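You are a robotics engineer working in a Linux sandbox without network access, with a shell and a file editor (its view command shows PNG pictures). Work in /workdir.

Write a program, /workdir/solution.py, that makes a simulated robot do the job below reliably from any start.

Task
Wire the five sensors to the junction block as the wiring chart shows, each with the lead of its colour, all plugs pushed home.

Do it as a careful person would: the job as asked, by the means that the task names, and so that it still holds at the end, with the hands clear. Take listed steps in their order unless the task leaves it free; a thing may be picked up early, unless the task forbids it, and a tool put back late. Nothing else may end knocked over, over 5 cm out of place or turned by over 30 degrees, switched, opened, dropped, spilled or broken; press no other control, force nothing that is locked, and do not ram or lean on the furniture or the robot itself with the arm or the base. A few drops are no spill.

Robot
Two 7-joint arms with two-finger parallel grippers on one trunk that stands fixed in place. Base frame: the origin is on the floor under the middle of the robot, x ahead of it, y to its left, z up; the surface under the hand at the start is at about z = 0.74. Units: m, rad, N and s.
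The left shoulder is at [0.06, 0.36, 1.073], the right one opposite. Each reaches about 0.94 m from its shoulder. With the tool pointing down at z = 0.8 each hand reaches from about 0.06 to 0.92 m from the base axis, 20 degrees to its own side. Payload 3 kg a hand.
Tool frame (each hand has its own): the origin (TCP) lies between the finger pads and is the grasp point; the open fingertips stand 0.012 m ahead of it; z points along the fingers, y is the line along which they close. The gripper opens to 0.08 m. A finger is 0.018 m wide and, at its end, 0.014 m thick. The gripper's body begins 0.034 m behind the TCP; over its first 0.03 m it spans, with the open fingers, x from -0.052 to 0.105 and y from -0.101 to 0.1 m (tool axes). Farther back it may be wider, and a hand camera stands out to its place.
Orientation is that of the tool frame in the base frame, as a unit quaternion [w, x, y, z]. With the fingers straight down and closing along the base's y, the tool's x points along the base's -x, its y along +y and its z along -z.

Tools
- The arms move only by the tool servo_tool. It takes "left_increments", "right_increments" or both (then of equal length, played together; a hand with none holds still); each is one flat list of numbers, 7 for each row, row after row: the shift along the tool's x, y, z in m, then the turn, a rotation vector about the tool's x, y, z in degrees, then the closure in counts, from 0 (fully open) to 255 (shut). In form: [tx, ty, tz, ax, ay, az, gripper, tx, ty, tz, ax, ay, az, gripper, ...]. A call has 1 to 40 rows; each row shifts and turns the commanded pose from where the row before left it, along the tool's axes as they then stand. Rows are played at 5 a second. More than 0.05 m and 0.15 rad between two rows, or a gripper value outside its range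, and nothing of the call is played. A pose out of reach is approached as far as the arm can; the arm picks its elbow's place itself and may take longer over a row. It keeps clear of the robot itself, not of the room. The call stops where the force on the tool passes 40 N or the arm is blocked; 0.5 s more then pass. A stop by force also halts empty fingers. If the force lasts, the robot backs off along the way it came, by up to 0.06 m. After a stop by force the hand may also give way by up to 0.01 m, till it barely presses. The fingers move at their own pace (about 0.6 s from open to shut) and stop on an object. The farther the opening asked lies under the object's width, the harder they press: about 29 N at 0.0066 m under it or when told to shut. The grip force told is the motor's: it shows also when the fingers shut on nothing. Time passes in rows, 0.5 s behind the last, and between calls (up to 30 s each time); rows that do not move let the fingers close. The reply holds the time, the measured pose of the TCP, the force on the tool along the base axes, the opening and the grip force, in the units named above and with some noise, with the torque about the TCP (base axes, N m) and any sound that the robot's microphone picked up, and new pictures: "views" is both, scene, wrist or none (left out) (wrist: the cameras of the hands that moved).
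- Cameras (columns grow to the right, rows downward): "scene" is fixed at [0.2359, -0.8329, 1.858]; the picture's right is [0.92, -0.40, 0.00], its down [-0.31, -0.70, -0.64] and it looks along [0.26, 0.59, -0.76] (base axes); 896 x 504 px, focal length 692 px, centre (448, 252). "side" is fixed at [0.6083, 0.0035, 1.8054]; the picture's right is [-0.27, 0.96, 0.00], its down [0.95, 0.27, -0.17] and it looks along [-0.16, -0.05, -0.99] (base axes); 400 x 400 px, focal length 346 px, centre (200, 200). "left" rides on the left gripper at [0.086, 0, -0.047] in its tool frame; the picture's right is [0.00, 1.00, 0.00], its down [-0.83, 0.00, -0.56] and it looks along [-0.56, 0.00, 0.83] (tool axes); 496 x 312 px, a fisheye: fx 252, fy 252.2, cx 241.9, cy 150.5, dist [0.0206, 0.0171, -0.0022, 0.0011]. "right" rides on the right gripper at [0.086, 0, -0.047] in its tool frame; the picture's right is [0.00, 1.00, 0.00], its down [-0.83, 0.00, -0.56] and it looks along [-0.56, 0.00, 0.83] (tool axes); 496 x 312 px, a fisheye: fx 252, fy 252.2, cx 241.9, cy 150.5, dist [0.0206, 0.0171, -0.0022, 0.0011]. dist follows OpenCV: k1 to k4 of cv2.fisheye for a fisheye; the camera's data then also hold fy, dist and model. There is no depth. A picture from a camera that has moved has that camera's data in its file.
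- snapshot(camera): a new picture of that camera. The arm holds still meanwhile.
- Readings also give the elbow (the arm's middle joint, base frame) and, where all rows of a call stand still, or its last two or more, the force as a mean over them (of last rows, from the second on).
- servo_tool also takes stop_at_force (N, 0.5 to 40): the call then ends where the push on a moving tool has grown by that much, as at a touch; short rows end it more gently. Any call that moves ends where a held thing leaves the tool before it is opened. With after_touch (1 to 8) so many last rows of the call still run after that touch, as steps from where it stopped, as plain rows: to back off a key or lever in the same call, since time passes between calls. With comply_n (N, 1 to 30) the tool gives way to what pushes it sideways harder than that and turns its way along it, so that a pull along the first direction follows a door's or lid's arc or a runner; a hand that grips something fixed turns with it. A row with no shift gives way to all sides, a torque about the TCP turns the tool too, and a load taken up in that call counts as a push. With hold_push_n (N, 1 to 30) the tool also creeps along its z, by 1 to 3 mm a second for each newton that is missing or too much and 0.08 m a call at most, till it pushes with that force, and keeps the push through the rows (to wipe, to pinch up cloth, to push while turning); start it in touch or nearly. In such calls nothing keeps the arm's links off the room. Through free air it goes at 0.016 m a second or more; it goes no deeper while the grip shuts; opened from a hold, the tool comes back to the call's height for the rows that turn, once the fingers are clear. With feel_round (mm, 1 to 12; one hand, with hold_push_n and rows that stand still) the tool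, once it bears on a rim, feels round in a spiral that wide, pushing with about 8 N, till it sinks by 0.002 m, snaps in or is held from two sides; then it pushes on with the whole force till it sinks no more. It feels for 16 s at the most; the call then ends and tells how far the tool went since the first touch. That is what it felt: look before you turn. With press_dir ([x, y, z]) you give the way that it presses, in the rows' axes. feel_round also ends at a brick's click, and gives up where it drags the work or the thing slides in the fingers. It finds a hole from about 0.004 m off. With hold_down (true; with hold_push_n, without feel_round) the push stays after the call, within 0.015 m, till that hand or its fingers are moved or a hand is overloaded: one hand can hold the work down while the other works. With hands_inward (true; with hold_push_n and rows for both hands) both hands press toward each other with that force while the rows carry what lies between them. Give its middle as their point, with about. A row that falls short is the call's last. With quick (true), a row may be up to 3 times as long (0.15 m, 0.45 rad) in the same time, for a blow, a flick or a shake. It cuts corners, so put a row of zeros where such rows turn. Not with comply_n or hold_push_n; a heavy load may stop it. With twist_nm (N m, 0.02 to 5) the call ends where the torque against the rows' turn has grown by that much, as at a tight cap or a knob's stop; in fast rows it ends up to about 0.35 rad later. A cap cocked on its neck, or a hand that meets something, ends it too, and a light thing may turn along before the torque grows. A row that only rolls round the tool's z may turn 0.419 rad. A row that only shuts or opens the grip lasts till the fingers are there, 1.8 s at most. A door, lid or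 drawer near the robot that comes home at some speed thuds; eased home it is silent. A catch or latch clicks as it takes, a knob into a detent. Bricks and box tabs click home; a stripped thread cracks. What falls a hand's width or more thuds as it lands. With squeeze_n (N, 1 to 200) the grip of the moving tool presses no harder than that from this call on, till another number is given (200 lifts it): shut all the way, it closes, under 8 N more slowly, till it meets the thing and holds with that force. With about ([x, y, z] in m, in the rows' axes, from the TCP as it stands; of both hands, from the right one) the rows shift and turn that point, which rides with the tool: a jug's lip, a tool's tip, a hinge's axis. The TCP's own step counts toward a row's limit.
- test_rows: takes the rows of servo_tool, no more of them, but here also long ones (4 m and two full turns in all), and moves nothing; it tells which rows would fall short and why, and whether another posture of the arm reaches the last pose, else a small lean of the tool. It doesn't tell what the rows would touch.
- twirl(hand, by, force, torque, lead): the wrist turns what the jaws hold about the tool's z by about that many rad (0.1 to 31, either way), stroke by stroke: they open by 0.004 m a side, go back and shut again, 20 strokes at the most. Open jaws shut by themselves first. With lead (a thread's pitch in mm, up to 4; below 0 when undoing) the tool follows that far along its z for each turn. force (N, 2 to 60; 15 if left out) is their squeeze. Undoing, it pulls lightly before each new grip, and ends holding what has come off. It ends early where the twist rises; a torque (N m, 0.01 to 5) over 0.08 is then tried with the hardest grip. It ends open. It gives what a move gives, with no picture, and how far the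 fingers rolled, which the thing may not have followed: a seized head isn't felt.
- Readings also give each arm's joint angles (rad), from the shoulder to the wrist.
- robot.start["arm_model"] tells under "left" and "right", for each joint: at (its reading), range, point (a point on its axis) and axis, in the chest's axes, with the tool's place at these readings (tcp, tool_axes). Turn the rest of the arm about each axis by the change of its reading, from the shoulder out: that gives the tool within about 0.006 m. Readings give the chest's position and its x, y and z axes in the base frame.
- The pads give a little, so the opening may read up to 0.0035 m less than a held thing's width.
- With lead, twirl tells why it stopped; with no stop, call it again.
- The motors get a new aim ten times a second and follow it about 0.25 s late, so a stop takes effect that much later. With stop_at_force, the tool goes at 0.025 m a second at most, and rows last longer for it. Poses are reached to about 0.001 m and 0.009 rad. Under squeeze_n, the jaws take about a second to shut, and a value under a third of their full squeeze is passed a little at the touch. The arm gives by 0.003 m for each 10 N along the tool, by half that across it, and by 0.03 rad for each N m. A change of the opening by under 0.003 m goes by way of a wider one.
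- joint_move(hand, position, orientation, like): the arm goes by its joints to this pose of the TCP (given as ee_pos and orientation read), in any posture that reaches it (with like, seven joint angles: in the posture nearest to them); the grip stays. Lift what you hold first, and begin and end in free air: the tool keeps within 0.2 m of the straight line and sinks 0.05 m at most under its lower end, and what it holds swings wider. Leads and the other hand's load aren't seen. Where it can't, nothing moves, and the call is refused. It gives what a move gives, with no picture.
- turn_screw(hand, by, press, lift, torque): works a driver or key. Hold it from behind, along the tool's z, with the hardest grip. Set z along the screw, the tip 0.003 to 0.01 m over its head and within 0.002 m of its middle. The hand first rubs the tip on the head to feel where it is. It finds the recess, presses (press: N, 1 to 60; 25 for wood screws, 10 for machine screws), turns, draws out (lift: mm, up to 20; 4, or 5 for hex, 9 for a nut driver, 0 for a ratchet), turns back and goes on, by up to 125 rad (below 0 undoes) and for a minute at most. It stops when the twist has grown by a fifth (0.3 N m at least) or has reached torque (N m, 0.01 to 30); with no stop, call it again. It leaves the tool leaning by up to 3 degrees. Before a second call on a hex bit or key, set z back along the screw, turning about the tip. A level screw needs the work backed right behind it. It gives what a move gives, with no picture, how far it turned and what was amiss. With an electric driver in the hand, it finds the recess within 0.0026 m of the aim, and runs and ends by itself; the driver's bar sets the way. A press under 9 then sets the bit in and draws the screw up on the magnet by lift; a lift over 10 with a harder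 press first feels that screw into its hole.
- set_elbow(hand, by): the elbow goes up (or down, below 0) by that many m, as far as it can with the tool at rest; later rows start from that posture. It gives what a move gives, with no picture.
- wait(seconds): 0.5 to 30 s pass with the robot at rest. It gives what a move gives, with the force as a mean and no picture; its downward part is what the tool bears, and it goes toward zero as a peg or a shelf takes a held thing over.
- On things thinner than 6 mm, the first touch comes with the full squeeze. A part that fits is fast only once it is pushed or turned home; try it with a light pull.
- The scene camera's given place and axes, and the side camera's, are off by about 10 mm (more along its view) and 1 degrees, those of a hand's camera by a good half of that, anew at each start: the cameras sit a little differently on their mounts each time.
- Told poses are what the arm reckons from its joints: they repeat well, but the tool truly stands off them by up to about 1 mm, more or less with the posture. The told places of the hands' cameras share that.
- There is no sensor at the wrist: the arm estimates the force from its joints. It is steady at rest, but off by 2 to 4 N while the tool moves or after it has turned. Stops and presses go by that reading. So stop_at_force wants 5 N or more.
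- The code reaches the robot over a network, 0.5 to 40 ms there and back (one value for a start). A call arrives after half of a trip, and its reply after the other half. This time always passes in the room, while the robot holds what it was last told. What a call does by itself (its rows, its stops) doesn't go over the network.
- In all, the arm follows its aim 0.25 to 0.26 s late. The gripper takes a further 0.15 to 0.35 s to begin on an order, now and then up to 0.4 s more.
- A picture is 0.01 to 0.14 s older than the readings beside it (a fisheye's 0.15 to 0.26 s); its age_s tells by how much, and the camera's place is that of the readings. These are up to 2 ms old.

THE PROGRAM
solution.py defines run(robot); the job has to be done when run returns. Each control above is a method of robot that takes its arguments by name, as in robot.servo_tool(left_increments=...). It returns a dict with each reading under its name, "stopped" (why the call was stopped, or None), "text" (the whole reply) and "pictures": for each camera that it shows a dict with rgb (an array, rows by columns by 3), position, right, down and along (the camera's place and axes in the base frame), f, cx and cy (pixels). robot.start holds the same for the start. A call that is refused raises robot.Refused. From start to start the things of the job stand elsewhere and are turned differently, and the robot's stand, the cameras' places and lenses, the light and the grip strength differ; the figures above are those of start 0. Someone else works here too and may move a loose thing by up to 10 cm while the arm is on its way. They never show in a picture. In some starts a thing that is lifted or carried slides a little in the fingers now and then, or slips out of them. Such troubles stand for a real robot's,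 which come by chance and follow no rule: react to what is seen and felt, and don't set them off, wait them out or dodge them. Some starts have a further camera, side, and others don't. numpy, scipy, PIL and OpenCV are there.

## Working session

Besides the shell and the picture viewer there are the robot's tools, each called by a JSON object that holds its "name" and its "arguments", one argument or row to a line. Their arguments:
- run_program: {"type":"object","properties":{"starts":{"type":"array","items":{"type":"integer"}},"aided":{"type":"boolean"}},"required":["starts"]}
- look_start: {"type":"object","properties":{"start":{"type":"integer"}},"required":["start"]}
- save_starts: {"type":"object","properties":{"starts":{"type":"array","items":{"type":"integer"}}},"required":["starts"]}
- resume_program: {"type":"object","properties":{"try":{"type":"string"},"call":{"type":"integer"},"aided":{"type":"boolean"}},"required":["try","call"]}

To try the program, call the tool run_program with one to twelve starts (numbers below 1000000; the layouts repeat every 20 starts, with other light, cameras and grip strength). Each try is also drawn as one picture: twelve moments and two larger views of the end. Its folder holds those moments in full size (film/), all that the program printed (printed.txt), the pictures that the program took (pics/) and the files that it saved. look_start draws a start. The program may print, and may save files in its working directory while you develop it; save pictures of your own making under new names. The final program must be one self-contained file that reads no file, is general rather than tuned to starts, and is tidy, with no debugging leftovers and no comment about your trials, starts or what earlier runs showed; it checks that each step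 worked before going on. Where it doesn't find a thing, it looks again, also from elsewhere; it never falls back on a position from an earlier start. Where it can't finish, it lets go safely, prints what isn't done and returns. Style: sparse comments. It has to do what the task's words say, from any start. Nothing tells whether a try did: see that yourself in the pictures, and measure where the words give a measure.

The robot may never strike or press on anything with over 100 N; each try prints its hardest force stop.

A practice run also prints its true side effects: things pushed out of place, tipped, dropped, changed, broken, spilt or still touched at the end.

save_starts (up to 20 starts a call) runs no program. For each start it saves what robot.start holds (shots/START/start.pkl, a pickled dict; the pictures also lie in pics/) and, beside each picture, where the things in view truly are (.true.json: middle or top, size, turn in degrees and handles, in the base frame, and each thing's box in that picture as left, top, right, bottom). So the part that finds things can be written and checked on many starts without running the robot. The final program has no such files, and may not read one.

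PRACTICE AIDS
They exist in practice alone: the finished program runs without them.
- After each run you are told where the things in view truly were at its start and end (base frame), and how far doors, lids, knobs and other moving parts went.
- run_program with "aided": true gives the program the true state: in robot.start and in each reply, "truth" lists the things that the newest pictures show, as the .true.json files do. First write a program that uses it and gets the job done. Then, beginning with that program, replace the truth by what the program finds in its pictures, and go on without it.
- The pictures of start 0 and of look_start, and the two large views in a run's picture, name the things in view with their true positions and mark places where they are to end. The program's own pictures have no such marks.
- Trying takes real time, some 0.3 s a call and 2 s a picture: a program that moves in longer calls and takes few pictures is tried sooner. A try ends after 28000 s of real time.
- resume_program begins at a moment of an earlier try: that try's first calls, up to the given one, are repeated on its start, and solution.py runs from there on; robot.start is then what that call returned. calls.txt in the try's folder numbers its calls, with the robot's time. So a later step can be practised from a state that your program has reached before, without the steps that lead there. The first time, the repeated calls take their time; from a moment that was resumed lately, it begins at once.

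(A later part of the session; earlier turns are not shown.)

```bash
cd /workdir/dev; cat parts/p1.py parts/p2.py
```

```text
"""Wire five sensors to a junction block as the wiring chart shows.

One hand picks a lead off the bench and lets it hang, and the other one catches the
hanging plug. Once both plugs lie well between the fingers, one hand pushes its plug
into the sensor and the other one into the port.
"""
import contextlib
import itertools
import time

import cv2
import numpy as np
from scipy.optimize import least_squares, linear_sum_assignment
from scipy.sparse.csgraph import dijkstra
from scipy.spatial import cKDTree
from scipy.spatial.transform import Rotation

UP = np.array([0.0, 0.0, 1.0])
BENCH_Z = 0.74

# The hand camera in tool axes: its place, and its right, down and along as columns.
CAMERA_AT = np.array([0.086, 0.0, -0.047])
CAMERA_AXES = np.array([[0, 1, 0], [-0.827, 0, -0.5622], [-0.5622, 0, 0.827]]).T


class Setback(Exception):
    """A step didn't work; the scene has to be looked at anew."""


def worked(step, *arguments):
    try:
        step(*arguments)
        return True
    except Setback as why:
        print(f'Setback: {why}')
        return False


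# ---------------------------------------------------------------- geometry

def unit(v):
    v = np.asarray(v, float)
    return v / (np.linalg.norm(v, axis=-1, keepdims=True) + 1e-12)


def length(v):
    return np.linalg.norm(v, axis=-1)


def wrap(degrees):
    return (degrees + 180.0) % 360.0 - 180.0


def bearing(v):
    return np.degrees(np.arctan2(v[..., 1], v[..., 0]))


def toward(heading, dip=0.0):
    h, d = np.broadcast_arrays(np.radians(heading), np.radians(dip))
    return np.stack([np.cos(h) * np.cos(d), np.sin(h) * np.cos(d), -np.sin(d)], -1)


def grid(*ranges):
    return np.stack(np.meshgrid(*ranges, indexing='ij'), -1).reshape(-1, len(ranges)).astype(float)


def spin(axis, angle):
    """Rotation matrices about one axis for any array of angles (rad)."""
    k = np.cross(np.eye(3), axis)
    angle = np.asarray(angle)[..., None, None]
    return np.eye(3) + np.sin(angle) * k + (1 - np.cos(angle)) * (k @ k)


def axes_of(pose):
    """Tool axes of poses [x, y, z, heading, pitch, roll].

    The heading is where the camera side faces; a positive pitch raises that side.
    """
    h, p, r = np.moveaxis(np.radians(np.asarray(pose, float)[..., -3:]), -1, 0)
    return spin(UP, h) @ spin([1, 0, 0], r) @ spin([0, -1, 0], p) @ np.diag([1.0, -1.0, -1.0])


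def angles_of(axes):
    turn = Rotation.from_matrix(axes @ np.diag([1.0, -1.0, -1.0]))
    return turn.as_euler('ZXY', degrees=True)[..., [0, 2, 1]] * [1, -1, 1]


def pose_with(tool_point, place, angles):
    """Poses with these angles that bring a point of the tool to a place."""
    angles = np.asarray(angles, float)
    position = place - (axes_of(angles) @ np.asarray(tool_point)[..., None])[..., 0]
    return np.concatenate([position, np.broadcast_to(angles, position.shape)], -1)


def shifted(pose, by):
    return pose + np.r_[by, 0, 0, 0]


def at_height(pose, z):
    return np.r_[pose[:2], z, pose[3:]]


def raised(pose, z):
    return at_height(pose, max(z, pose[2]))


def way_through(poses, count):
    """So many poses on each leg of a way; the wrist keeps to a straight line while the hand turns."""
    def counted(rows, sign):
        lean = (rows[:, 4] + 1j * rows[:, 5]) * np.exp(sign * 1j * np.radians(rows[:, 3]))
        return np.c_[rows[:, :4], lean.real, lean.imag]
    stops = counted(np.array(poses, float), 1)
    legs = [np.linspace(a, b, count, endpoint=False) for a, b in zip(stops, stops[1:])]
    return counted(np.concatenate(legs + [stops[-1:]]), -1)


def climb(score, start, steps, rounds=5):
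    """Pattern search for the maximum of a score that takes many points at once."""
    steps = np.array(steps, float)
    moves = grid(*[(0, -1, 1)] * len(steps))
    moves = moves[np.abs(moves).sum(1) <= 2]
    at = np.array(start, float)
    for _ in range(rounds):
        for _ in range(12):
            values = score(at + moves * steps)
            best = np.argmax(values)
            at = at + moves[best] * steps
            if best == 0:
                break
        steps /= 2
    return at, values[best]


def peaks(points, values, spacing, count):
    """So many points with the highest values, no two within this spacing of each other."""
    found = []
    for _ in range(count):
        found.append(points[np.argmax(values)])
        values = np.where(length((points - found[-1]) / spacing) < 1, -np.inf, values)
    return found


def box(x, y, z):
    return np.array([sorted(x), sorted(y), sorted(z)], float).T


def corners(boxes):
    return np.concatenate([grid(*b.T) for b in boxes])


def finger_boxes(gap):
    g = gap / 2
    shapes = [(0.009, 0.0, 0.0145, -0.008, 0.012), (0.010, 0.004, 0.021, -0.018, -0.008),
              (0.011, 0.004, 0.027, -0.036, -0.018)]
    return [box((-w, w), (side * (g + a), side * (g + b)), (back, front))
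            for w, a, b, back, front in shapes for side in (-1, 1)]


PALM = box((-0.020, 0.020), (-0.102, 0.102), (-0.110, -0.034))
HAND = [PALM,
        box((-0.030, 0.030), (-0.070, 0.070), (-0.110, -0.060)),
        box((-0.052, -0.020), (-0.019, 0.019), (-0.084, -0.044)),
        box((0.020, 0.080), (-0.006, 0.006), (-0.092, -0.066)),
        box((0.080, 0.096), (-0.013, 0.013), (-0.080, -0.050)),
        box((0.074, 0.107), (-0.013, 0.013), (-0.074, -0.061)),
        box((-0.045, 0.045), (-0.075, 0.075), (-0.160, -0.105)),
        box((-0.045, 0.045), (-0.045, 0.045), (-0.290, -0.160))]


def box_distance(points, boxes):
    """Signed distance of points from the nearest of some boxes."""
    nearest = np.full(points.shape[:-1], np.inf)
    x, y, z = (np.ascontiguousarray(points[..., i]) for i in range(3))
    for low, high in boxes:
        a, b, c = (np.maximum(lo - v, v - hi) for v, lo, hi in zip((x, y, z), low, high))
        outside = np.sqrt(np.maximum(a, 0) ** 2 + np.maximum(b, 0) ** 2 + np.maximum(c, 0) ** 2)
        nearest = np.minimum(nearest, outside + np.minimum(np.maximum(np.maximum(a, b), c), 0))
    return nearest


# ---------------------------------------------------------------- pictures

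class View:
    """A picture of a hand camera. A mount holds the camera's shift and turn, then the arm's offset."""

    def __init__(self, picture, hand, told_position, gap, mount):
        self.hand = hand
        self.rgb = np.asarray(picture['rgb'], np.float32)
        self.grey = self.rgb.mean(2)
        self.focal = np.array([picture['f'], picture.get('fy', picture['f'])])
        self.centre = np.array([picture['cx'], picture['cy']])
        self.dist = np.array(picture['dist'], float)
        self.told_axes = Rotation.from_matrix(
            np.stack([picture[k] for k in ('right', 'down', 'along')], 1)).as_matrix()
        tool_axes = self.told_axes @ CAMERA_AXES.T
        self.told_position = told_position + tool_axes @ CAMERA_AT
        self.remount(mount)
        self.clear = np.ones(self.grey.shape, np.float32)
        self.hide(finger_boxes(gap), told_position + mount[6:], tool_axes, 5)
        self.layers = self.vivid = None

    def remount(self, mount):
        self.position = self.told_position + self.told_axes @ mount[:3] + mount[6:]
        self.axes = self.told_axes @ Rotation.from_rotvec(mount[3:6]).as_matrix()

    def refer_to(self, pose):
        """From now on, points are given in the axes of a tool that had this pose."""
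        self.position, self.axes = (self.position - pose[:3]) @ axes_of(pose), axes_of(pose).T @ self.axes

    def hide(self, boxes, position, axes, border):
        for b in boxes:
            hull = cv2.convexHull(np.round(self.project(corners([b]) @ axes.T + position)).astype(np.int32))
            cv2.fillConvexPoly(self.clear, hull, 0)
            cv2.polylines(self.clear, [hull], True, 0, border)

    def _stretch(self, angle):
        a, k = angle * angle, self.dist
        return 1 + a * (k[0] + a * (k[1] + a * (k[2] + a * k[3])))

    def project(self, points):
        local = (points - self.position) @ self.axes
        off = np.hypot(local[..., 0], local[..., 1]) + 1e-12
        angle = np.arctan2(off, local[..., 2])
        return self.centre + self.focal * local[..., :2] * (angle * self._stretch(angle) / off)[..., None]

    def rays(self, pixels):
        flat = (np.asarray(pixels, float) - self.centre) / self.focal
        angle = radius = length(flat)
        for _ in range(6):
            angle = radius / self._stretch(angle)
        local = np.concatenate([unit(flat) * np.sin(angle)[..., None], np.cos(angle)[..., None]], -1)
        return local @ self.axes.T

    def sample(self, image, points):
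        """An image's values at points of the room; zero outside the picture."""
        pixels = np.clip(self.project(points), -9, 9999).reshape(-1, 2).astype(np.float32)
        count = len(pixels)
        pixels = np.resize(pixels, (count // 1024 + 1, 1024, 2))
        values = cv2.remap(image, pixels, None, cv2.INTER_LINEAR)
        return values.reshape(-1, *image.shape[2:])[:count].reshape(points.shape[:-1] + image.shape[2:])

    def patch(self, image, middle, across, down, half, step):
        """A flat rectangle of the room as an upright picture."""
        u, v = (np.arange(-round(h / step), round(h / step) + 1) * step for h in half)
        return self.sample(image, middle + u[None, :, None] * across + v[:, None, None] * down)


# ---------------------------------------------------------------- block, rail and chart

class Fixture:
    """A row or grid of upright sockets, each with a white label in front of it."""

    def __init__(self, sockets, height, label_offset, label_half, faces):
        self.layout = np.array(sockets, float)
        self.height = height
        self.label_offset = np.array([label_offset, 0.0])
        self.label_half = np.array(label_half)
        self.faces = faces
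        self.place = None
        self.floor = BENCH_Z

    @property
    def ahead(self):
        return toward(self.place[2])

    @property
    def left(self):
        return toward(self.place[2] + 90)

    def at(self, flat):
        flat = np.asarray(flat, float)
        origin = np.r_[self.place[:2], self.floor + self.height]
        return origin + flat[..., :1] * self.ahead + flat[..., 1:] * self.left

    def beyond(self, distance):
        return np.r_[self.at([distance, 0])[:2], self.place[2]]

    def sockets(self):
        return self.at(self.layout)

    def labels(self):
        return self.at(self.layout + self.label_offset)

    def stencil(self, flat):
        """1 on the labels, -1 on the dark faces round them."""
        shade = np.zeros(flat.shape[:-1], np.float32)
        for middle, half in self.faces:
            shade[(np.abs(flat - middle) < half).all(-1)] = -1
        for middle in self.layout:
            shade[length(flat - middle) < 0.008] = 0
            shade[(np.abs(flat - middle - self.label_offset) < self.label_half[::-1]).all(-1)] = 1
        return shade

    def find(self, view, near, slack):
        """Look for the place (x, y, heading) in a view from above; returns the labels' contrast there."""
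        step, size = 0.002, 70
        reach = slack + size * step
        middle = np.r_[near[:2], self.floor + self.height]
        picture = view.patch(view.grey * view.clear, middle, [0, 1, 0], [1, 0, 0], (reach, reach), step)
        shade = np.log(np.maximum(picture, 0.3 * np.median(view.grey)))
        spots = cv2.morphologyEx(shade, cv2.MORPH_TOPHAT, np.ones((13, 13)))
        cells = grid(*[np.arange(-size, size + 1) * step] * 2).reshape(2 * size + 1, -1, 2)
        best = (None, -1.0)
        for heading in near[2] + np.arange(-30, 31, 2.0):
            stencil = self.stencil(cells @ spin(UP, np.radians(heading))[:2, :2])
            weights = (stencil > 0) / np.sum(stencil > 0) - (stencil < 0) / np.sum(stencil < 0)
            match = cv2.matchTemplate(spots, weights.astype(np.float32), cv2.TM_CCORR)
            _, value, _, (column, row) = cv2.minMaxLoc(match)
            if value > best[1]:
                best = (np.r_[middle[:2] + (np.array([row, column]) + size) * step - reach, heading], value)
        self.place = best[0]
        return best[1]

    def spot_labels(self, view, reach):
        """(index, pixel) of each label whose whole rim shows near where it is expected."""
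        step, rim = 0.00025, 5
        w, h = np.round(self.label_half / step).astype(int)
        u, v = np.meshgrid(np.arange(-w - rim, w + rim + 1), np.arange(-h - rim, h + rim + 1))
        sides = []
        for inward, along in ((w - u, abs(v) < h), (w + u, abs(v) < h), (h - v, abs(u) < w), (h + v, abs(u) < w)):
            edge = np.sign(inward) * (abs(inward) <= rim) * along
            sides.append((edge / np.sum(edge > 0)).astype(np.float32))
        half = np.array([w + rim, h + rim]) * step + reach
        found = []
        for index, middle in enumerate(self.labels()):
            frame = (-self.left, -self.ahead)
            shade = np.log(view.patch(view.grey, middle, *frame, half, step) + 0.3 * np.median(view.grey))
            edges = np.array([cv2.matchTemplate(shade, side, cv2.TM_CCORR) for side in sides])
            match = edges.mean(0) + np.sort(edges, 0)[1]
            row, column = np.unravel_index(np.argmax(match), match.shape)
            seen = middle + (column * step - reach) * frame[0] + (row * step - reach) * frame[1]
            inside = 0 < min(row, column) and max(row, column) < len(match) - 1
            whole = view.patch(view.clear, seen, *frame, self.label_half + 0.002, 0.002).min() > 0.9
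            if inside and whole and edges[:, row, column].min() > 0.08 and match[row, column] > 0.35:
                found.append((index, view.project(seen)))
        return found


def junction_block():
    ports = [(x, y) for x in (0.025, -0.025) for y in (0.072, 0.024, -0.024, -0.072)]
    return Fixture(ports, 0.032, -0.0165, (0.0112, 0.0067), [((-0.0035, 0), (0.0465, 0.102))])


def sensor_rail():
    sensors = [(0.0, y) for y in (0.12, 0.06, 0.0, -0.06, -0.12)]
    return Fixture(sensors, 0.058, -0.015, (0.0102, 0.0057), [((-0.005, y), (0.0165, 0.014)) for _, y in sensors])


def calibrate(views, fixtures, mounts):
    """Fit the fixtures' places and the hands' mounts to the labels. Returns the error in pixels."""
    hands = sorted(mounts)
    doubt = np.tile(np.repeat([0.005, 0.012, 0.0007], 3), 2)

    def misses(x):
        for hand, mount in zip(hands, x[:18].reshape(2, 9)):
            mounts[hand][:] = mount
        for fixture, place in zip(fixtures, x[19:25].reshape(2, 3)):
            fixture.place, fixture.floor = place.copy(), x[18]
        for view in views:
            view.remount(mounts[view.hand])
        slack = x[25:].reshape(-1, 3)
        return np.concatenate([(views[v].project(fixture.labels()[index] + slack[v]) - pixels).ravel()
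                               for v, fixture, index, pixels in sightings])

    def residuals(x):
        miss = misses(x) / 0.3
        miss = np.sign(miss) * np.sqrt(2 * (np.hypot(1, miss) - 1))
        return np.r_[miss, x[:18] / doubt, (x[18] - BENCH_Z) / 0.002, x[25:] / 0.0003]

    x = np.r_[np.concatenate([mounts[hand] for hand in hands]), fixtures[0].floor,
              np.concatenate([f.place for f in fixtures]), np.zeros(3 * len(views))]
    for reach in (0.016, 0.004, 0.002):
        sightings = []
        for (v, view), fixture in itertools.product(enumerate(views), fixtures):
            found = fixture.spot_labels(view, reach)
            if len(found) > 1:
                sightings.append((v, fixture, [f[0] for f in found], np.array([f[1] for f in found])))
        if any(sum(views[v].hand == hand and f is fixture for v, f, _, _ in sightings) < 2
               for hand in hands for fixture in fixtures):
            return np.inf
        x = least_squares(residuals, x, x_scale='jac', max_nfev=40).x
        error = np.median(np.abs(misses(x)))
    return error


class Chart:
    """The sloping card: five rows of a sensor's tag, a coloured line and a port's tag."""
    SIZE = (0.42, 0.30)
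    SLOPE = 60.0
    ROWS = 0.214 - 0.0455 * np.arange(5)
    COLUMNS = (-0.147, 0.147)

    def __init__(self):
        self.place = None

    def at(self, flat, place=None):
        place = (self.place if place is None else place)[..., None, :]
        foot = np.concatenate([place[..., :2], np.full_like(place[..., :1], BENCH_Z + 0.004)], -1)
        flat = np.atleast_2d(flat)
        return foot + flat[:, :1] * toward(place[..., 2] - 90) + flat[:, 1:] * toward(place[..., 2], -self.SLOPE)

    def find(self, view, near):
        """Fit the card's place; returns the contrast of its tags."""
        def contrast(margin, blur):
            shade = np.log(cv2.GaussianBlur(view.grey, (0, 0), blur) + 20)
            image = np.dstack([shade * view.clear, view.clear])
            tags = grid(self.COLUMNS, self.ROWS)
            outer = np.sign(tags[:, :1]) * [1, 0]
            edges = [(tags + 0.038 * outer, outer * margin), (tags - 0.038 * outer + [0, 0.011], -outer * margin)]
            edges += [(tags + [u, 0.02 * v], np.tile([0, v * 0.002], (10, 1)))
                      for u in (-0.032, 0.032) for v in (-1, 1)] * (margin < 0.005)
            rim, out = (np.concatenate(part) for part in zip(*edges))

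            def score(places):
                a, b = (view.sample(image, self.at(flat, places)) for flat in (rim + out, rim - out))
                return (np.minimum(a[..., 0] - b[..., 0], 0.6) * (a[..., 1] * b[..., 1] > 0.99)).mean(-1)
            return score

        places = near + grid(np.arange(-0.12, 0.2, 0.01), np.arange(-0.3, 0.3, 0.006), np.arange(-36, 37, 3))
        rough, fine = contrast(0.007, 1.5), contrast(0.002, 0.6)
        values = np.concatenate([rough(part) for part in np.array_split(places, 20)])
        fits = [climb(fine, places[i], (0.004, 0.004, 1.5), 4) for i in np.argsort(-values)[:40]]
        self.place, value = max(fits, key=lambda fit: fit[1])
        return value

    def tags(self, view, column):
        across, down = toward(self.place[2] - 90), -toward(self.place[2], -self.SLOPE)
        return [-view.patch(view.grey, middle, across, down, (0.034, 0.0185), 0.0005)
                for middle in self.at(grid([self.COLUMNS[column]], self.ROWS))]

    def readable(self, view):
        spots = grid(self.COLUMNS, self.ROWS)[:, None] + grid((-0.028, 0, 0.028), (-0.016, 0.016))
        return view.sample(view.clear, self.at(spots.reshape(-1, 2))).min() > 0.9

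    def inks(self, view):
        """The colour of each row's line, as a share of the paper's."""
        def median(us, v):
            return np.median(view.sample(view.rgb, self.at(grid(us, [v]))), 0)
        ends = (-0.102, -0.098, -0.094, 0.094, 0.098, 0.102)
        return np.array([median(ends, v - 0.008) / median(ends, v + 0.013) for v in self.ROWS])


def lettering(patch):
    """Dark print on a light patch, brought to one size and contrast."""
    low, high = np.percentile(patch, (4, 85))
    ink = np.clip((high - patch) / (high - low + 1e-6), 0, 1).astype(np.float32)
    m = cv2.moments(np.maximum(ink - 0.3, 0) + 1e-6)
    x, y = m['m10'] / m['m00'], m['m01'] / m['m00']
    sx, sy = np.sqrt(m['mu20'] / m['m00']) / 16, np.sqrt(m['mu02'] / m['m00']) / 10
    warp = np.array([[sx, 0, x - 36 * sx], [0, sy, y - 23 * sy]])
    return cv2.GaussianBlur(cv2.warpAffine(ink, warp, (72, 46), flags=cv2.WARP_INVERSE_MAP | cv2.INTER_LINEAR),
                            (0, 0), 1.2)


def match_tags(tags, fixture, views):
    """For each tag of the chart, the socket whose label reads the same; and the poorest likeness."""
    labels = []
    for middle in fixture.labels():
        frame = (middle, -fixture.left, -fixture.ahead, fixture.label_half - 0.0009, 0.00015)
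        whole = [v for v in views if v.patch(v.clear, *frame).min() > 0.9]
        whole.sort(key=lambda v: length(v.position - middle) ** 2 / (v.position - middle)[2])
        labels.append([lettering(v.patch(v.grey, *frame)) for v in whole[:3]])
    likeness = np.zeros((len(tags), len(labels)))
    for (i, tag), (j, prints) in itertools.product(enumerate(tags), enumerate(labels)):
        digit = lettering(tag)[3:-3, 38:-3]
        likeness[i, j] = max((cv2.matchTemplate(p[:, 33:], digit, cv2.TM_CCOEFF_NORMED).max() for p in prints),
                             default=0)
    rows, sockets = linear_sum_assignment(-likeness)
    return sockets, likeness[rows, sockets].min()
```

```bash
cd /workdir/dev; cat parts/p3.py parts/p4.py
```

```text
# ---------------------------------------------------------------- leads

# A plug along its axis, from its middle: cone, coloured body, metal collar and pin.
TAIL, SHOULDER, COLLAR, SEAT, TIP = -0.025, -0.015, 0.0072, 0.016, 0.025
RADIUS, COLLAR_RADIUS, PIN_RADIUS, CABLE_RADIUS = 0.007, 0.0063, 0.0025, 0.002
CABLE_LENGTH = 0.355


def mirrored(rows):
    rows = np.array(rows, float)
    return np.r_[rows, rows * [1, -1, 1, 1, -1, 1]]


# Outline points: along, aside, toward the camera, the same as seen from the front, and the outward normal.
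PAINTED = mirrored([(s, RADIUS, 0, 0, 1, 0) for s in np.linspace(-0.013, 0.005, 7)]
                   + [(s, np.interp(s, (TAIL, SHOULDER), (0.0026, 0.0052)), 0, 0, 1, 0)
                      for s in (-0.024, -0.021, -0.018)]
                   + [(COLLAR, RADIUS * np.sin(a), RADIUS * np.cos(a), 0, 0, 1) for a in (0.15, 0.5, 0.85)]
                   + [(SHOULDER, 0.0062, 0, 0.0032, 0, -1)] * 2)
METAL = mirrored([(s, COLLAR_RADIUS, 0, 0, 1, 0) for s in (0.0105, 0.0125, 0.0145)]
                 + [(s, PIN_RADIUS, 0, 0, 1, 0) for s in (0.020, 0.022, 0.024)]
                 + [(SEAT, 0.0047, 0, -0.0045, 0, 1), (TIP, 0.001, 0, -0.002, 0, 1)] * 2)
OUTLINE = np.r_[PAINTED, METAL]
# Along the axis: the colour goes on behind the plug, but not before it.
ENDS = np.array([-0.032, -0.027, -0.022, 0.017, 0.023, 0.029])


def chroma(rgb):
    return rgb @ np.float32([[0.707, 0.408], [-0.707, 0.408], [0, -0.816]]) / (rgb.mean(-1, keepdims=True) + 0.03)


def paint(view, inks):
    """Give a view one layer for each ink: how much of a pixel it fills, the shade, and what isn't hidden."""
    bench = grid(np.arange(0.42, 0.8, 0.02), np.arange(-0.56, 0.57, 0.02), [BENCH_Z])
    bench = view.sample(view.rgb, bench)[view.sample(view.clear, bench) > 0.9]
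    rgb = view.rgb / np.median(bench if len(bench) > 20 else view.rgb.reshape(-1, 3), 0)
    shade = -np.log(rgb.mean(2) + 0.05)
    tint = chroma(cv2.GaussianBlur(rgb, (0, 0), 0.6))
    view.layers, view.vivid = [], length(chroma(inks)) > 0.25
    for ink, vivid in zip(chroma(inks), view.vivid):
        if not vivid:
            fill = np.clip(shade, 0, 1.2) * np.clip((0.36 - length(tint)) / 0.14, 0, 1)
        else:
            along, across = tint @ ink / (ink @ ink), tint @ [-ink[1], ink[0]] / (ink @ ink)
            fill = np.clip(along / 0.8, 0, 1) * np.clip((0.3 * along + 0.06 - np.abs(across)) / 0.1, 0, 1)
        view.layers.append(np.dstack([fill, shade]).astype(np.float32))
    return view


def outline_score(views, colour, centres, axes, spread, hidden=0.15):
    """How well plugs with these middles and axes fit the views' edges, with `spread` m of slack.

    The share `hidden` of the outline may be out of sight at no loss.
    """
    total = seen = sense = 0
    for view in views:
        layer, sight = view.layers[colour], centres - view.position
        step = np.maximum(length(sight) * 1.7 / view.focal[0], spread)[:, None, None]
        sight = unit(sight)
        aside = unit(np.cross(axes, sight))
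        near = np.cross(axes, aside)
        facing = -np.sign(np.sum(axes * sight, -1, keepdims=True))
        frame = np.stack([axes, aside, near, near * facing], 1)
        rim = centres[:, None] + OUTLINE[:, :4] @ frame
        out = step * (OUTLINE[:, 4:] @ np.stack([aside, np.cross(sight, aside)], 1))
        fill, shade = np.moveaxis(view.sample(layer, rim - out) - view.sample(layer, rim + out), -1, 0)
        edge = np.where(np.arange(len(OUTLINE)) < len(PAINTED), fill, 0.5 * np.tanh(np.abs(shade) / 0.5))
        clear = view.sample(view.clear, rim + out)
        total, seen = total + (edge * clear).sum(1), seen + clear.sum(1)
        sense = sense - view.sample(layer, centres[:, None] + ENDS[:, None] * axes[:, None])[..., 0] @ np.sign(ENDS)
    return total / np.maximum(seen, (1 - hidden) * len(views) * len(OUTLINE)) + 0.03 * sense / len(views)


def cable_score(view, colour, centres, axes):
    """How well short pieces of cable with these middles and axes fit a view."""
    middle = centres[:, None] + np.linspace(-0.008, 0.008, 5)[:, None] * axes[:, None]
    aside = unit(np.cross(axes, centres - view.position))[:, None]
    fills = [view.sample(view.layers[colour], middle + offset * aside)[..., 0].mean(1)
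             for offset in (-0.001, 0.001, -0.004, 0.004)]
    return np.array([0.8, 0.8, -0.4, -0.4]) @ fills


def narrow(view, colour):
    """The parts of a layer that are no wider than two plugs."""
    size = int(0.032 * view.focal[0] / (view.position[2] - BENCH_Z - 0.03)) | 1
    return cv2.morphologyEx(view.layers[colour][..., 0], cv2.MORPH_TOPHAT, np.ones((size, size))) * view.clear


def over_bench(view, pixels, heights):
    """Points on the rays of those pixels that look down at the bench."""
    rays = view.rays(pixels)
    rays = rays[rays[:, 2] < -0.45]
    return view.position + rays[:, None] * ((heights - view.position[2]) / rays[:, 2:])[..., None]


class Plug:
    def __init__(self, centre, axis, score=1.0):
        self.centre, self.axis, self.score = centre, axis, score

    def at(self, along):
        return self.centre + np.multiply.outer(along, self.axis)


def fit_plug(views, colour, start, floor, spreads=(0.002, 0.0)):
    """Refine [x, y, z, heading, dip] of a loose plug."""
    for spread in spreads:
        def score(x):
            axes = toward(x[:, 3], x[:, 4])
            lowest = x[:, 2] - 0.014 * np.abs(axes[:, 2]) - RADIUS * length(axes[:, :2]) - floor
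            unlikely = 40 * np.maximum(-0.0007 - lowest, 0) + 0.1 * np.minimum(np.abs(axes[:, 2]), 0.15) + lowest
            return outline_score(views, colour, x[:, :3], axes, spread) - unlikely
        size = max(spread, 0.0006)
        start, value = climb(score, start, np.array([1, 1, 1, 3000, 3000]) * size, 3)
    return Plug(start[:3], toward(*start[3:]), value)


def find_plugs(views, colour, room):
    """Loose plugs of a colour, the clearest first."""
    spots = []
    for view in views:
        size = RADIUS * view.focal[0] / (view.position[2] - BENCH_Z)
        blobs = cv2.GaussianBlur(narrow(view, colour), (0, 0), 0.7 * size)
        tops = (blobs >= cv2.dilate(blobs, np.ones((int(2 * size) | 1,) * 2))) & (blobs > 0.25)
        pixels = np.argwhere(tops)[np.argsort(-blobs[tops])[:40], ::-1]
        spots.append((blobs, over_bench(view, pixels, room.floor + np.arange(RADIUS, 0.1, 0.003))))
    points = np.concatenate([s[1] for s in spots])
    fill = np.sort([view.sample(blobs, points) for view, (blobs, _) in zip(views, spots)], 0)
    fill = (fill[-2] + fill.mean(0)) / 2 * room.vacant(points, 0.003) - 0.5 * (points[..., 2] - room.floor)
    points, fill = points[np.arange(len(points)), fill.argmax(1)], fill.max(1, initial=0)
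    headings, alongs = np.arange(0, 360, 10), (-0.004, 0, 0.003, 0.006)
    ways = np.r_[grid(headings, (-20, 0, 20, 45), alongs, [0]), grid(headings, [0], alongs, (-RADIUS, RADIUS))]
    axes = toward(ways[:, 0], ways[:, 1])
    offsets = ways[:, 2:3] * axes + ways[:, 3:] * toward(ways[:, 0] + 90)
    plugs, tried = [], []
    for point in points[np.argsort(-fill)[:np.sum(fill > 0.2)]]:
        if len(tried) == 8 or any(length(point - other) < 0.008 for other in tried):
            continue
        tried.append(point)
        starts = np.c_[point + offsets, ways[:, :2]]
        rough = outline_score(views, colour, starts[:, :3], axes, 0.0025)
        best = np.argmax(rough)
        unlike = (axes @ axes[best] < 0) | (length(offsets - offsets[best]) > 0.012)
        plugs += [fit_plug(views, colour, starts[np.argmax(values)], room.floor)
                  for values in (rough, rough * unlike) if values.max() > 0.2]
    plugs = [plug for plug in plugs if room.vacant(plug.at([SHOULDER, COLLAR]), 0.004).all()]
    plugs.sort(key=lambda plug: -plug.score)
    return [plug for i, plug in enumerate(plugs)
            if all(length(plug.at(-0.003) - other.at(-0.003)) > 0.012 for other in plugs[:i])]


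def find_cable(views, colour, room):
    """Points of a lead that all views agree on."""
    found = []
    images = [narrow(view, colour) for view in views]
    for view, image in zip(views, images):
        smooth = cv2.GaussianBlur(image, (0, 0), 1.2)
        ridge = (smooth > 0.35) & (smooth >= np.minimum(*(cv2.dilate(smooth, np.ones(k)) for k in ((1, 3), (3, 1)))))
        points = over_bench(view, np.argwhere(ridge)[:, ::-1], room.floor + np.arange(CABLE_RADIUS, 0.15, 0.003))
        clear = np.array([v.sample(v.clear, points) > 0.9 for v in views])
        fill = np.where(clear, [v.sample(i, points) for v, i in zip(views, images)], 0.5).min(0) * (clear.sum(0) > 1)
        fill = np.minimum(fill, 0.7) - 1.5 * (points[..., 2] - room.floor)
        found.append(points[np.arange(len(points)), fill.argmax(1)][fill.max(1) > 0.33])
    points = np.concatenate(found)
    points = points[room.vacant(points, 0.001)]
    points = points[np.unique(np.round(points / 0.002), axis=0, return_index=True)[1]]
    return points[cKDTree(points).query_ball_point(points, 0.007, return_length=True) > 4]


def trace(cable, ends):
    """Points about a centimetre apart on a cable, the end that each is nearest to along it, and how far."""
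    nodes = list(ends)
    for point in cable:
        if not nodes or length(np.subtract(nodes, point)).min() > 0.008:
            nodes.append(point)
    nodes = np.array(nodes)
    steps = length(nodes[:, None] - nodes)
    weights = np.where(steps < 0.05, steps * np.maximum(steps / 0.018, 1) ** 4, 0)
    cost, before, end = dijkstra(weights, indices=range(len(ends) or 1), min_only=True, return_predecessors=True)
    reach = np.zeros(len(nodes))
    for node in np.argsort(cost):
        reach[node] = reach[before[node]] + steps[node, before[node]] if before[node] >= 0 else 0
    return nodes[reach > 0], end[reach > 0], reach[reach > 0]


def silhouette(slope, step):
    """The painted part of a plug that is home, seen down such a slope; rows count up from the socket."""
    aside, height = np.meshgrid(np.arange(-0.011, 0.0111, step), np.arange(0, 0.046, step))
    along = np.linspace(-0.034, COLLAR, 40)[:, None, None]
    radius = np.where(along > SHOULDER, RADIUS, np.interp(along, (TAIL, SHOULDER), (0.0024, 0.0052)))
    return (np.hypot(aside, (height - SEAT + along) / slope) < radius).any(0).astype(np.float32)


def fit_standing(views, colour, socket, step=0.00025):
    """How clearly a plug of this colour stands in a socket, and how far above home."""
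    fits, weights = [], []
    for view in views:
        sight = socket + SEAT * UP - view.position
        *layers, clear = (view.patch(image, socket + 0.026 * UP, unit(np.cross(sight, UP)), UP, (0.013, 0.03), step)
                          for image in view.layers + [view.clear])
        fill, shade = np.moveaxis(layers[colour], -1, 0)
        lighter = np.exp(np.median(shade[66:116, 40:65]) - shade)
        fill = np.clip(fill * (lighter if view.vivid[colour] else 2 - lighter), 0, 1)
        for other in np.flatnonzero(view.vivid):
            clear *= (other == colour) | (cv2.dilate(layers[other][..., 0], np.ones((9, 9))) < 0.4)
        pixel = length(sight) / view.focal[0]
        shape = cv2.GaussianBlur(silhouette(-sight[2] / length(sight[:2]), step), (0, 0), pixel / step)
        hits, area = (cv2.matchTemplate(a, b, cv2.TM_CCORR) for a, b in ((clear * fill, shape), (clear, shape ** 2)))
        fits.append((2 * hits - area).max(1) / np.sum(shape ** 2))
        weights.append((max(fits[-1].max(), 0.01) / pixel) ** 2)
    best = np.argmax(np.dot(weights, fits))
    return np.max(fits, 0)[best], best * step - 0.004


def hanging_score(views, colour, centres, axes, spread=0.0):
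    """The fit of plugs that hang at the end of a cable, rather straight down than not."""
    value = outline_score(views, colour, centres, axes, spread) - 0.2 * (1 + axes[:, 2])
    for view in views:
        frame = np.stack([axes, unit(np.cross(axes, centres - view.position))], 1)
        beyond = centres[:, None] + grid((0.03, 0.036, 0.042), (-0.003, 0.003)) @ frame
        value -= 0.25 / len(views) * view.sample(view.layers[colour], beyond)[..., 0].mean(1)
    return value


def leaning(lean):
    """Axes that lean away from straight down, in the direction and by the angle (rad) of level vectors."""
    angle = length(lean)[..., None]
    return np.sin(angle) * unit(lean) - np.cos(angle) * UP


def hanging_in(view, colour, near):
    """What in one view looks most like a plug that hangs near a point."""
    aside = unit(np.cross(UP, near - view.position))
    frame = np.array([aside, UP, unit(near - view.position)])

    def posed(x):
        return near + x[..., :3] @ frame, leaning(x[..., 3:] @ [aside, np.cross(aside, UP)])

    def score(x, spread=0.0):
        return hanging_score([view], colour, *posed(x), spread)

    spots = grid(np.arange(-0.1, 0.1, 0.004), np.arange(-0.12, 0.15, 0.004), [0])
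    spots = spots[np.argsort(-view.sample(view.layers[colour], near + spots @ frame)[:, 0])[:1200]]
    leans = np.r_[grid(np.arange(-5, 6) * 0.24, [0]), grid(np.arange(-3, 4) * 0.24, [0.75])]
    starts = np.c_[spots.repeat(len(leans), 0), np.tile(leans, (len(spots), 1))]
    starts = peaks(starts, score(starts, 0.0025), [0.015, 0.015, np.inf, np.inf, np.inf], 4)
    fits = [climb(score, start, (0.001, 0.001, 0.008, 0.1, 0.2), 3) for start in starts]
    return [Plug(*posed(best), value) for best, value in fits]


def hanging_still(views, colour, sightings):
    """The one plug that fits all views best, somewhere on the ray of a sighting."""
    def posed(x):
        return x[..., :3], leaning(x[..., 3:] @ np.eye(2, 3))

    def score(x, spread=0.0):
        return hanging_score(views, colour, *posed(x), spread)

    depth, lean = grid(np.arange(-0.11, 0.11, 0.003), np.arange(-2, 3) * 0.35).T[..., None]
    starts = []
    for view, plugs in zip(views[::2], sightings[::2]):
        for plug in plugs:
            ray = unit(plug.centre - view.position)
            axes = unit(plug.axis + lean * ray)
            starts.append(np.c_[plug.centre + depth * ray, np.arccos(-axes[:, 2:]) * unit(axes[:, :2])])
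    starts = np.concatenate(starts)
    starts = peaks(starts, score(starts, 0.002), [0.01, 0.01, 0.01, 0.5, 0.5], 3)
    best, value = max((climb(score, start, (0.001, 0.001, 0.001, 0.1, 0.1), 3) for start in starts),
                      key=lambda fit: fit[1])
    return Plug(*posed(best), value)


def find_dangling(views, colour, near):
    """A plug that hangs near a point, at the middle of its swing; and how wide that swing is."""
    eyes = np.array([view.position for view in views])
    sightings = [hanging_in(view, colour, near) for view in views]
    fits = [(hanging_still(views, colour, sightings), 0)]
    for plugs in itertools.product(*sightings):
        rays, axes = unit([plug.centre for plug in plugs] - eyes), np.array([plug.axis for plug in plugs])
        across = np.eye(3) - rays[:, :, None] * rays[:, None]
        centre = np.linalg.solve(across.sum(0), np.einsum('nij,nj->i', across, eyes))
        misses = length(np.cross(centre - eyes, rays))
        normals = unit(np.cross(rays, axes))
        axis = unit(np.linalg.solve(normals.T @ normals + 0.05 * np.eye(3), axes.mean(0)))
        fits.append((Plug(centre, axis, np.mean([plug.score for plug in plugs] - (misses / 0.06) ** 2)), misses.max()))
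    return max(fits, key=lambda fit: fit[0].score - 0.06 * (fit[1] > 0) - length((fit[0].centre - near) / 0.25) ** 4)


def fit_held(views, colour):
    """The plug between the pads, from views that refer to the tool's axes."""
    def in_tool(x):
        axis = np.stack([np.cos(np.radians(x[..., 2])), 0 * x[..., 2], np.sin(np.radians(x[..., 2]))], -1)
        return x[..., :1] * axis + x[..., 1:2] * np.cross(axis, [0, 1, 0]), axis

    def score(x, spread=0.0):
        return outline_score(views, colour, *in_tool(x), spread, hidden=0.4)

    starts = grid(np.arange(-0.02, 0.031, 0.0025), np.arange(-0.012, 0.019, 0.002), np.arange(-40, 140, 6))
    starts = peaks(starts, score(starts, 0.002), [0.004, 0.003, 10], 10)
    best, value = max((climb(score, start, (0.001, 0.001, 3), 4) for start in starts), key=lambda fit: fit[1])
    return Plug(*in_tool(best), value)


# ---------------------------------------------------------------- arms

OPEN, LOOSE = 0.08, 0.026
SWING_ROWS = 6


class Drive:
    """Plays the rows of one arm or both, and keeps the newest readings."""

    def __init__(self, robot):
        self.robot, self.reading = robot, dict(robot.start)
        self.popped = False

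    def heard(self, sound):
        return sound in self.reading['text']

    def play(self, rows, **options):
        """Returns why the rows were stopped, if they were."""
        for first in range(0, max(map(len, rows.values())), 40):
            increments = {f'{arm.hand}_increments': np.ravel(its[first:first + 40]).tolist()
                          for arm, its in rows.items()}
            try:
                self.reading.update(self.robot.servo_tool(**increments, **options))
            except self.robot.Refused as why:
                self.reading.update(stopped=f'refused: {why}', text='')
            self.popped |= self.heard('pop')
            if self.reading['stopped'] or 'out of reach' in self.reading['text']:
                return self.reading['stopped'] or 'an arm fell short'
        return None

    def move(self, ways, speed=0.2, rest=0, calm=False, **options):
        """Take arms through equally many poses each. A calm move doesn't set a hanging lead swinging."""
        paths = {arm: way_through([arm.pose, *poses], 40) for arm, poses in ways.items()}
        steps = np.array([arm.rows(path) for arm, path in paths.items()])
        shares = np.maximum(length(steps[..., :3]) / (0.2 * speed), length(steps[..., 3:6]) / 8).max(0)
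        marks = np.r_[0, np.cumsum(shares + 1e-7)]
        beat = next(pace(n) for n in itertools.count(1) if pace(n).sum() >= marks[-1])
        beat = np.r_[0, np.convolve(beat, np.ones(SWING_ROWS if calm else 1)), [0] * rest]
        ticks = np.cumsum(beat) / beat.sum() * marks[-1]
        return self.play({arm: arm.rows(np.stack([np.interp(ticks, marks, column) for column in path.T], 1))
                          for arm, path in paths.items()}, **options)


def pace(count):
    """Relative lengths of so many rows, short at both ends."""
    rows = np.arange(count) + 0.5
    return np.minimum(np.minimum(rows, count - rows) / 2.0, 1.0)


class Arm:
    def __init__(self, drive, hand):
        robot = drive.robot
        self.robot, self.drive, self.hand, self.reading = robot, drive, hand, drive.reading
        self.side = 1 if hand == 'left' else -1
        model = robot.start['arm_model'][hand]
        chest, turn = np.array(robot.start['chest position']), np.array(robot.start['chest axes'])
        self.zero, self.limits = np.array(model['at']), np.array(model['range']).T
        self.pivots = np.array(model['point'] + [model['tcp']]) @ turn + chest
        self.hinges = unit(np.array(model['axis']) @ turn)
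        self.tool = (np.array(model['tool_axes']) @ turn).T
        self.mount = np.zeros(9)
        self.closure = 0
        self.hold = None
        self.rest = np.array([0.55, 0.68 * self.side, 1.05, 180, 0, 0])

    def read(self, name):
        return np.array(self.reading[f'{self.hand}_{name}'], float)

    @property
    def gap(self):
        return float(self.read('finger_gap'))

    @property
    def has_plug(self):
        return 0.0105 < self.gap < 0.0145

    @property
    def pose(self):
        position = self.read('ee_pos') + self.mount[6:]
        angles = angles_of(Rotation.from_quat(np.roll(self.read('orientation'), -1)).as_matrix())
        wound = 180 + bearing(position - self.pivots[0]) + self.side * np.degrees(self.read('joint angles')[6])
        return np.r_[position, wound + wrap(angles[0] - wound), angles[1:]]

    def unwound(self, poses):
        """The same poses, with headings counted so that they lie in the wrist's range."""
        poses = np.array(poses, float)
        middle = 180 + bearing(poses[..., :3] - self.pivots[0]) + self.side * np.degrees(self.limits[:, 6].mean())
        poses[..., 3] = middle + wrap(poses[..., 3] - middle)
        return poses

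    def chain(self, joints):
        """Points on the joints' axes (the TCP last), those axes, and the tool's axes."""
        turn = np.broadcast_to(np.eye(3), (len(joints), 3, 3))
        points, hinges = [np.tile(self.pivots[0], (len(joints), 1))], []
        for i in range(7):
            hinges.append(turn @ self.hinges[i])
            turn = turn @ spin(self.hinges[i], joints[:, i] - self.zero[i])
            points.append(points[-1] + turn @ (self.pivots[i + 1] - self.pivots[i]))
        return np.stack(points, 1), np.stack(hinges, 1), turn @ self.tool

    def postures(self, poses):
        """Elbow-up joint angles for poses, and their room to the limits (below 0: out of reach)."""
        poses = np.atleast_2d(poses)
        goal = axes_of(poses)
        reach = poses[:, :3] - 0.2 * goal[:, :, 2] - self.pivots[0]
        joints = np.tile([0, 0.3, 0, 2.0, 0, 0.9, 0.0], (len(poses), 1))
        joints[:, 0] = -self.side * np.radians(bearing(reach))
        joints[:, 6] = self.side * np.radians(poses[:, 3] - 180 - bearing(reach))
        low, high = self.limits
        for turn in range(45):
            joints = np.clip(joints, low, high)
            points, hinges, axes = self.chain(joints)
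            error = np.c_[poses[:, :3] - points[:, 7],
                          0.3 * Rotation.from_matrix(goal @ axes.transpose(0, 2, 1)).as_rotvec()]
            slopes = np.concatenate([np.cross(hinges, points[:, 7:] - points[:, :7]), 0.3 * hinges], 2)
            ease = 0.5 * (np.maximum(low + 0.4 - joints, 0) - np.maximum(joints - high + 0.4, 0))
            ease[:, 2] -= 0.03 * joints[:, 2]
            ease *= turn < 38
            rest = error - np.einsum('nij,ni->nj', slopes, ease)
            pull = np.linalg.solve(slopes.transpose(0, 2, 1) @ slopes + 3e-4 * np.eye(6), rest[..., None])
            change = (slopes @ pull)[..., 0] + ease
            joints = joints + change / np.maximum(1, np.abs(change).max(1, keepdims=True) / 0.3)
        room = np.c_[joints - low, high - joints, joints[:, 3] - 0.65,
                     np.maximum(joints[:, 5] + 0.1, 0.1)].min(1)
        return joints, np.where(length(error) < 0.002, room, -1.0)

    def rows(self, poses):
        poses = np.asarray(poses)
        axes = axes_of(poses)
        shifts = np.einsum('nji,nj->ni', axes[:-1], np.diff(poses[:, :3], axis=0))
        turns = Rotation.from_matrix(axes[:-1].transpose(0, 2, 1) @ axes[1:]).as_rotvec(degrees=True)
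        return np.c_[shifts, turns, np.full(len(shifts), self.closure)]

    def move(self, *poses, **options):
        return self.drive.move({self: poses}, **options)

    def stay(self, rows, **options):
        return self.drive.play({self: [[0] * 6 + [self.closure]] * rows}, **options)

    def raise_elbow(self):
        wanted = self.chain(self.postures(self.pose)[0])[0][0, 3]
        if wanted[2] - self.read('elbow')[2] > 0.025:
            with contextlib.suppress(self.robot.Refused):
                self.reading.update(self.robot.set_elbow(hand=self.hand, by=0.1))

    def twist(self):
        """How far the joints are from the usual posture."""
        return np.abs(self.postures(self.pose)[0][0] - self.read('joint angles')).max()

    def straighten(self, tolerance):
        """Bring the elbow back to its usual place; only where there is free air all round."""
        if self.twist() > tolerance:
            self.swing(self.pose)

    def swing(self, pose):
        turn = np.roll(Rotation.from_matrix(axes_of(pose)).as_quat(), 1)
        with contextlib.suppress(self.robot.Refused):
            self.reading.update(self.robot.joint_move(
                hand=self.hand, position=(pose[:3] - self.mount[6:]).tolist(), orientation=turn.tolist(),
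                like=self.postures(pose)[0][0].tolist()))

    def jaws(self, gap, rows=0, **options):
        """Set the opening, at once or, with no rows to wait, along with the next move."""
        self.closure = round(255 * (1 - gap / OPEN))
        self.stay(rows, **options)

    def look(self):
        picture = self.robot.snapshot(camera=self.hand)['pictures'][self.hand]
        return View(picture, self.hand, self.read('ee_pos'), self.gap, self.mount)


def viewpoint(target, distance, angles):
    """Poses whose hand camera has the target a little above the middle of its picture."""
    sight = CAMERA_AXES @ [0, -0.08, 1.0]
    return pose_with(CAMERA_AT + np.multiply.outer(distance, sight), target, angles)
```

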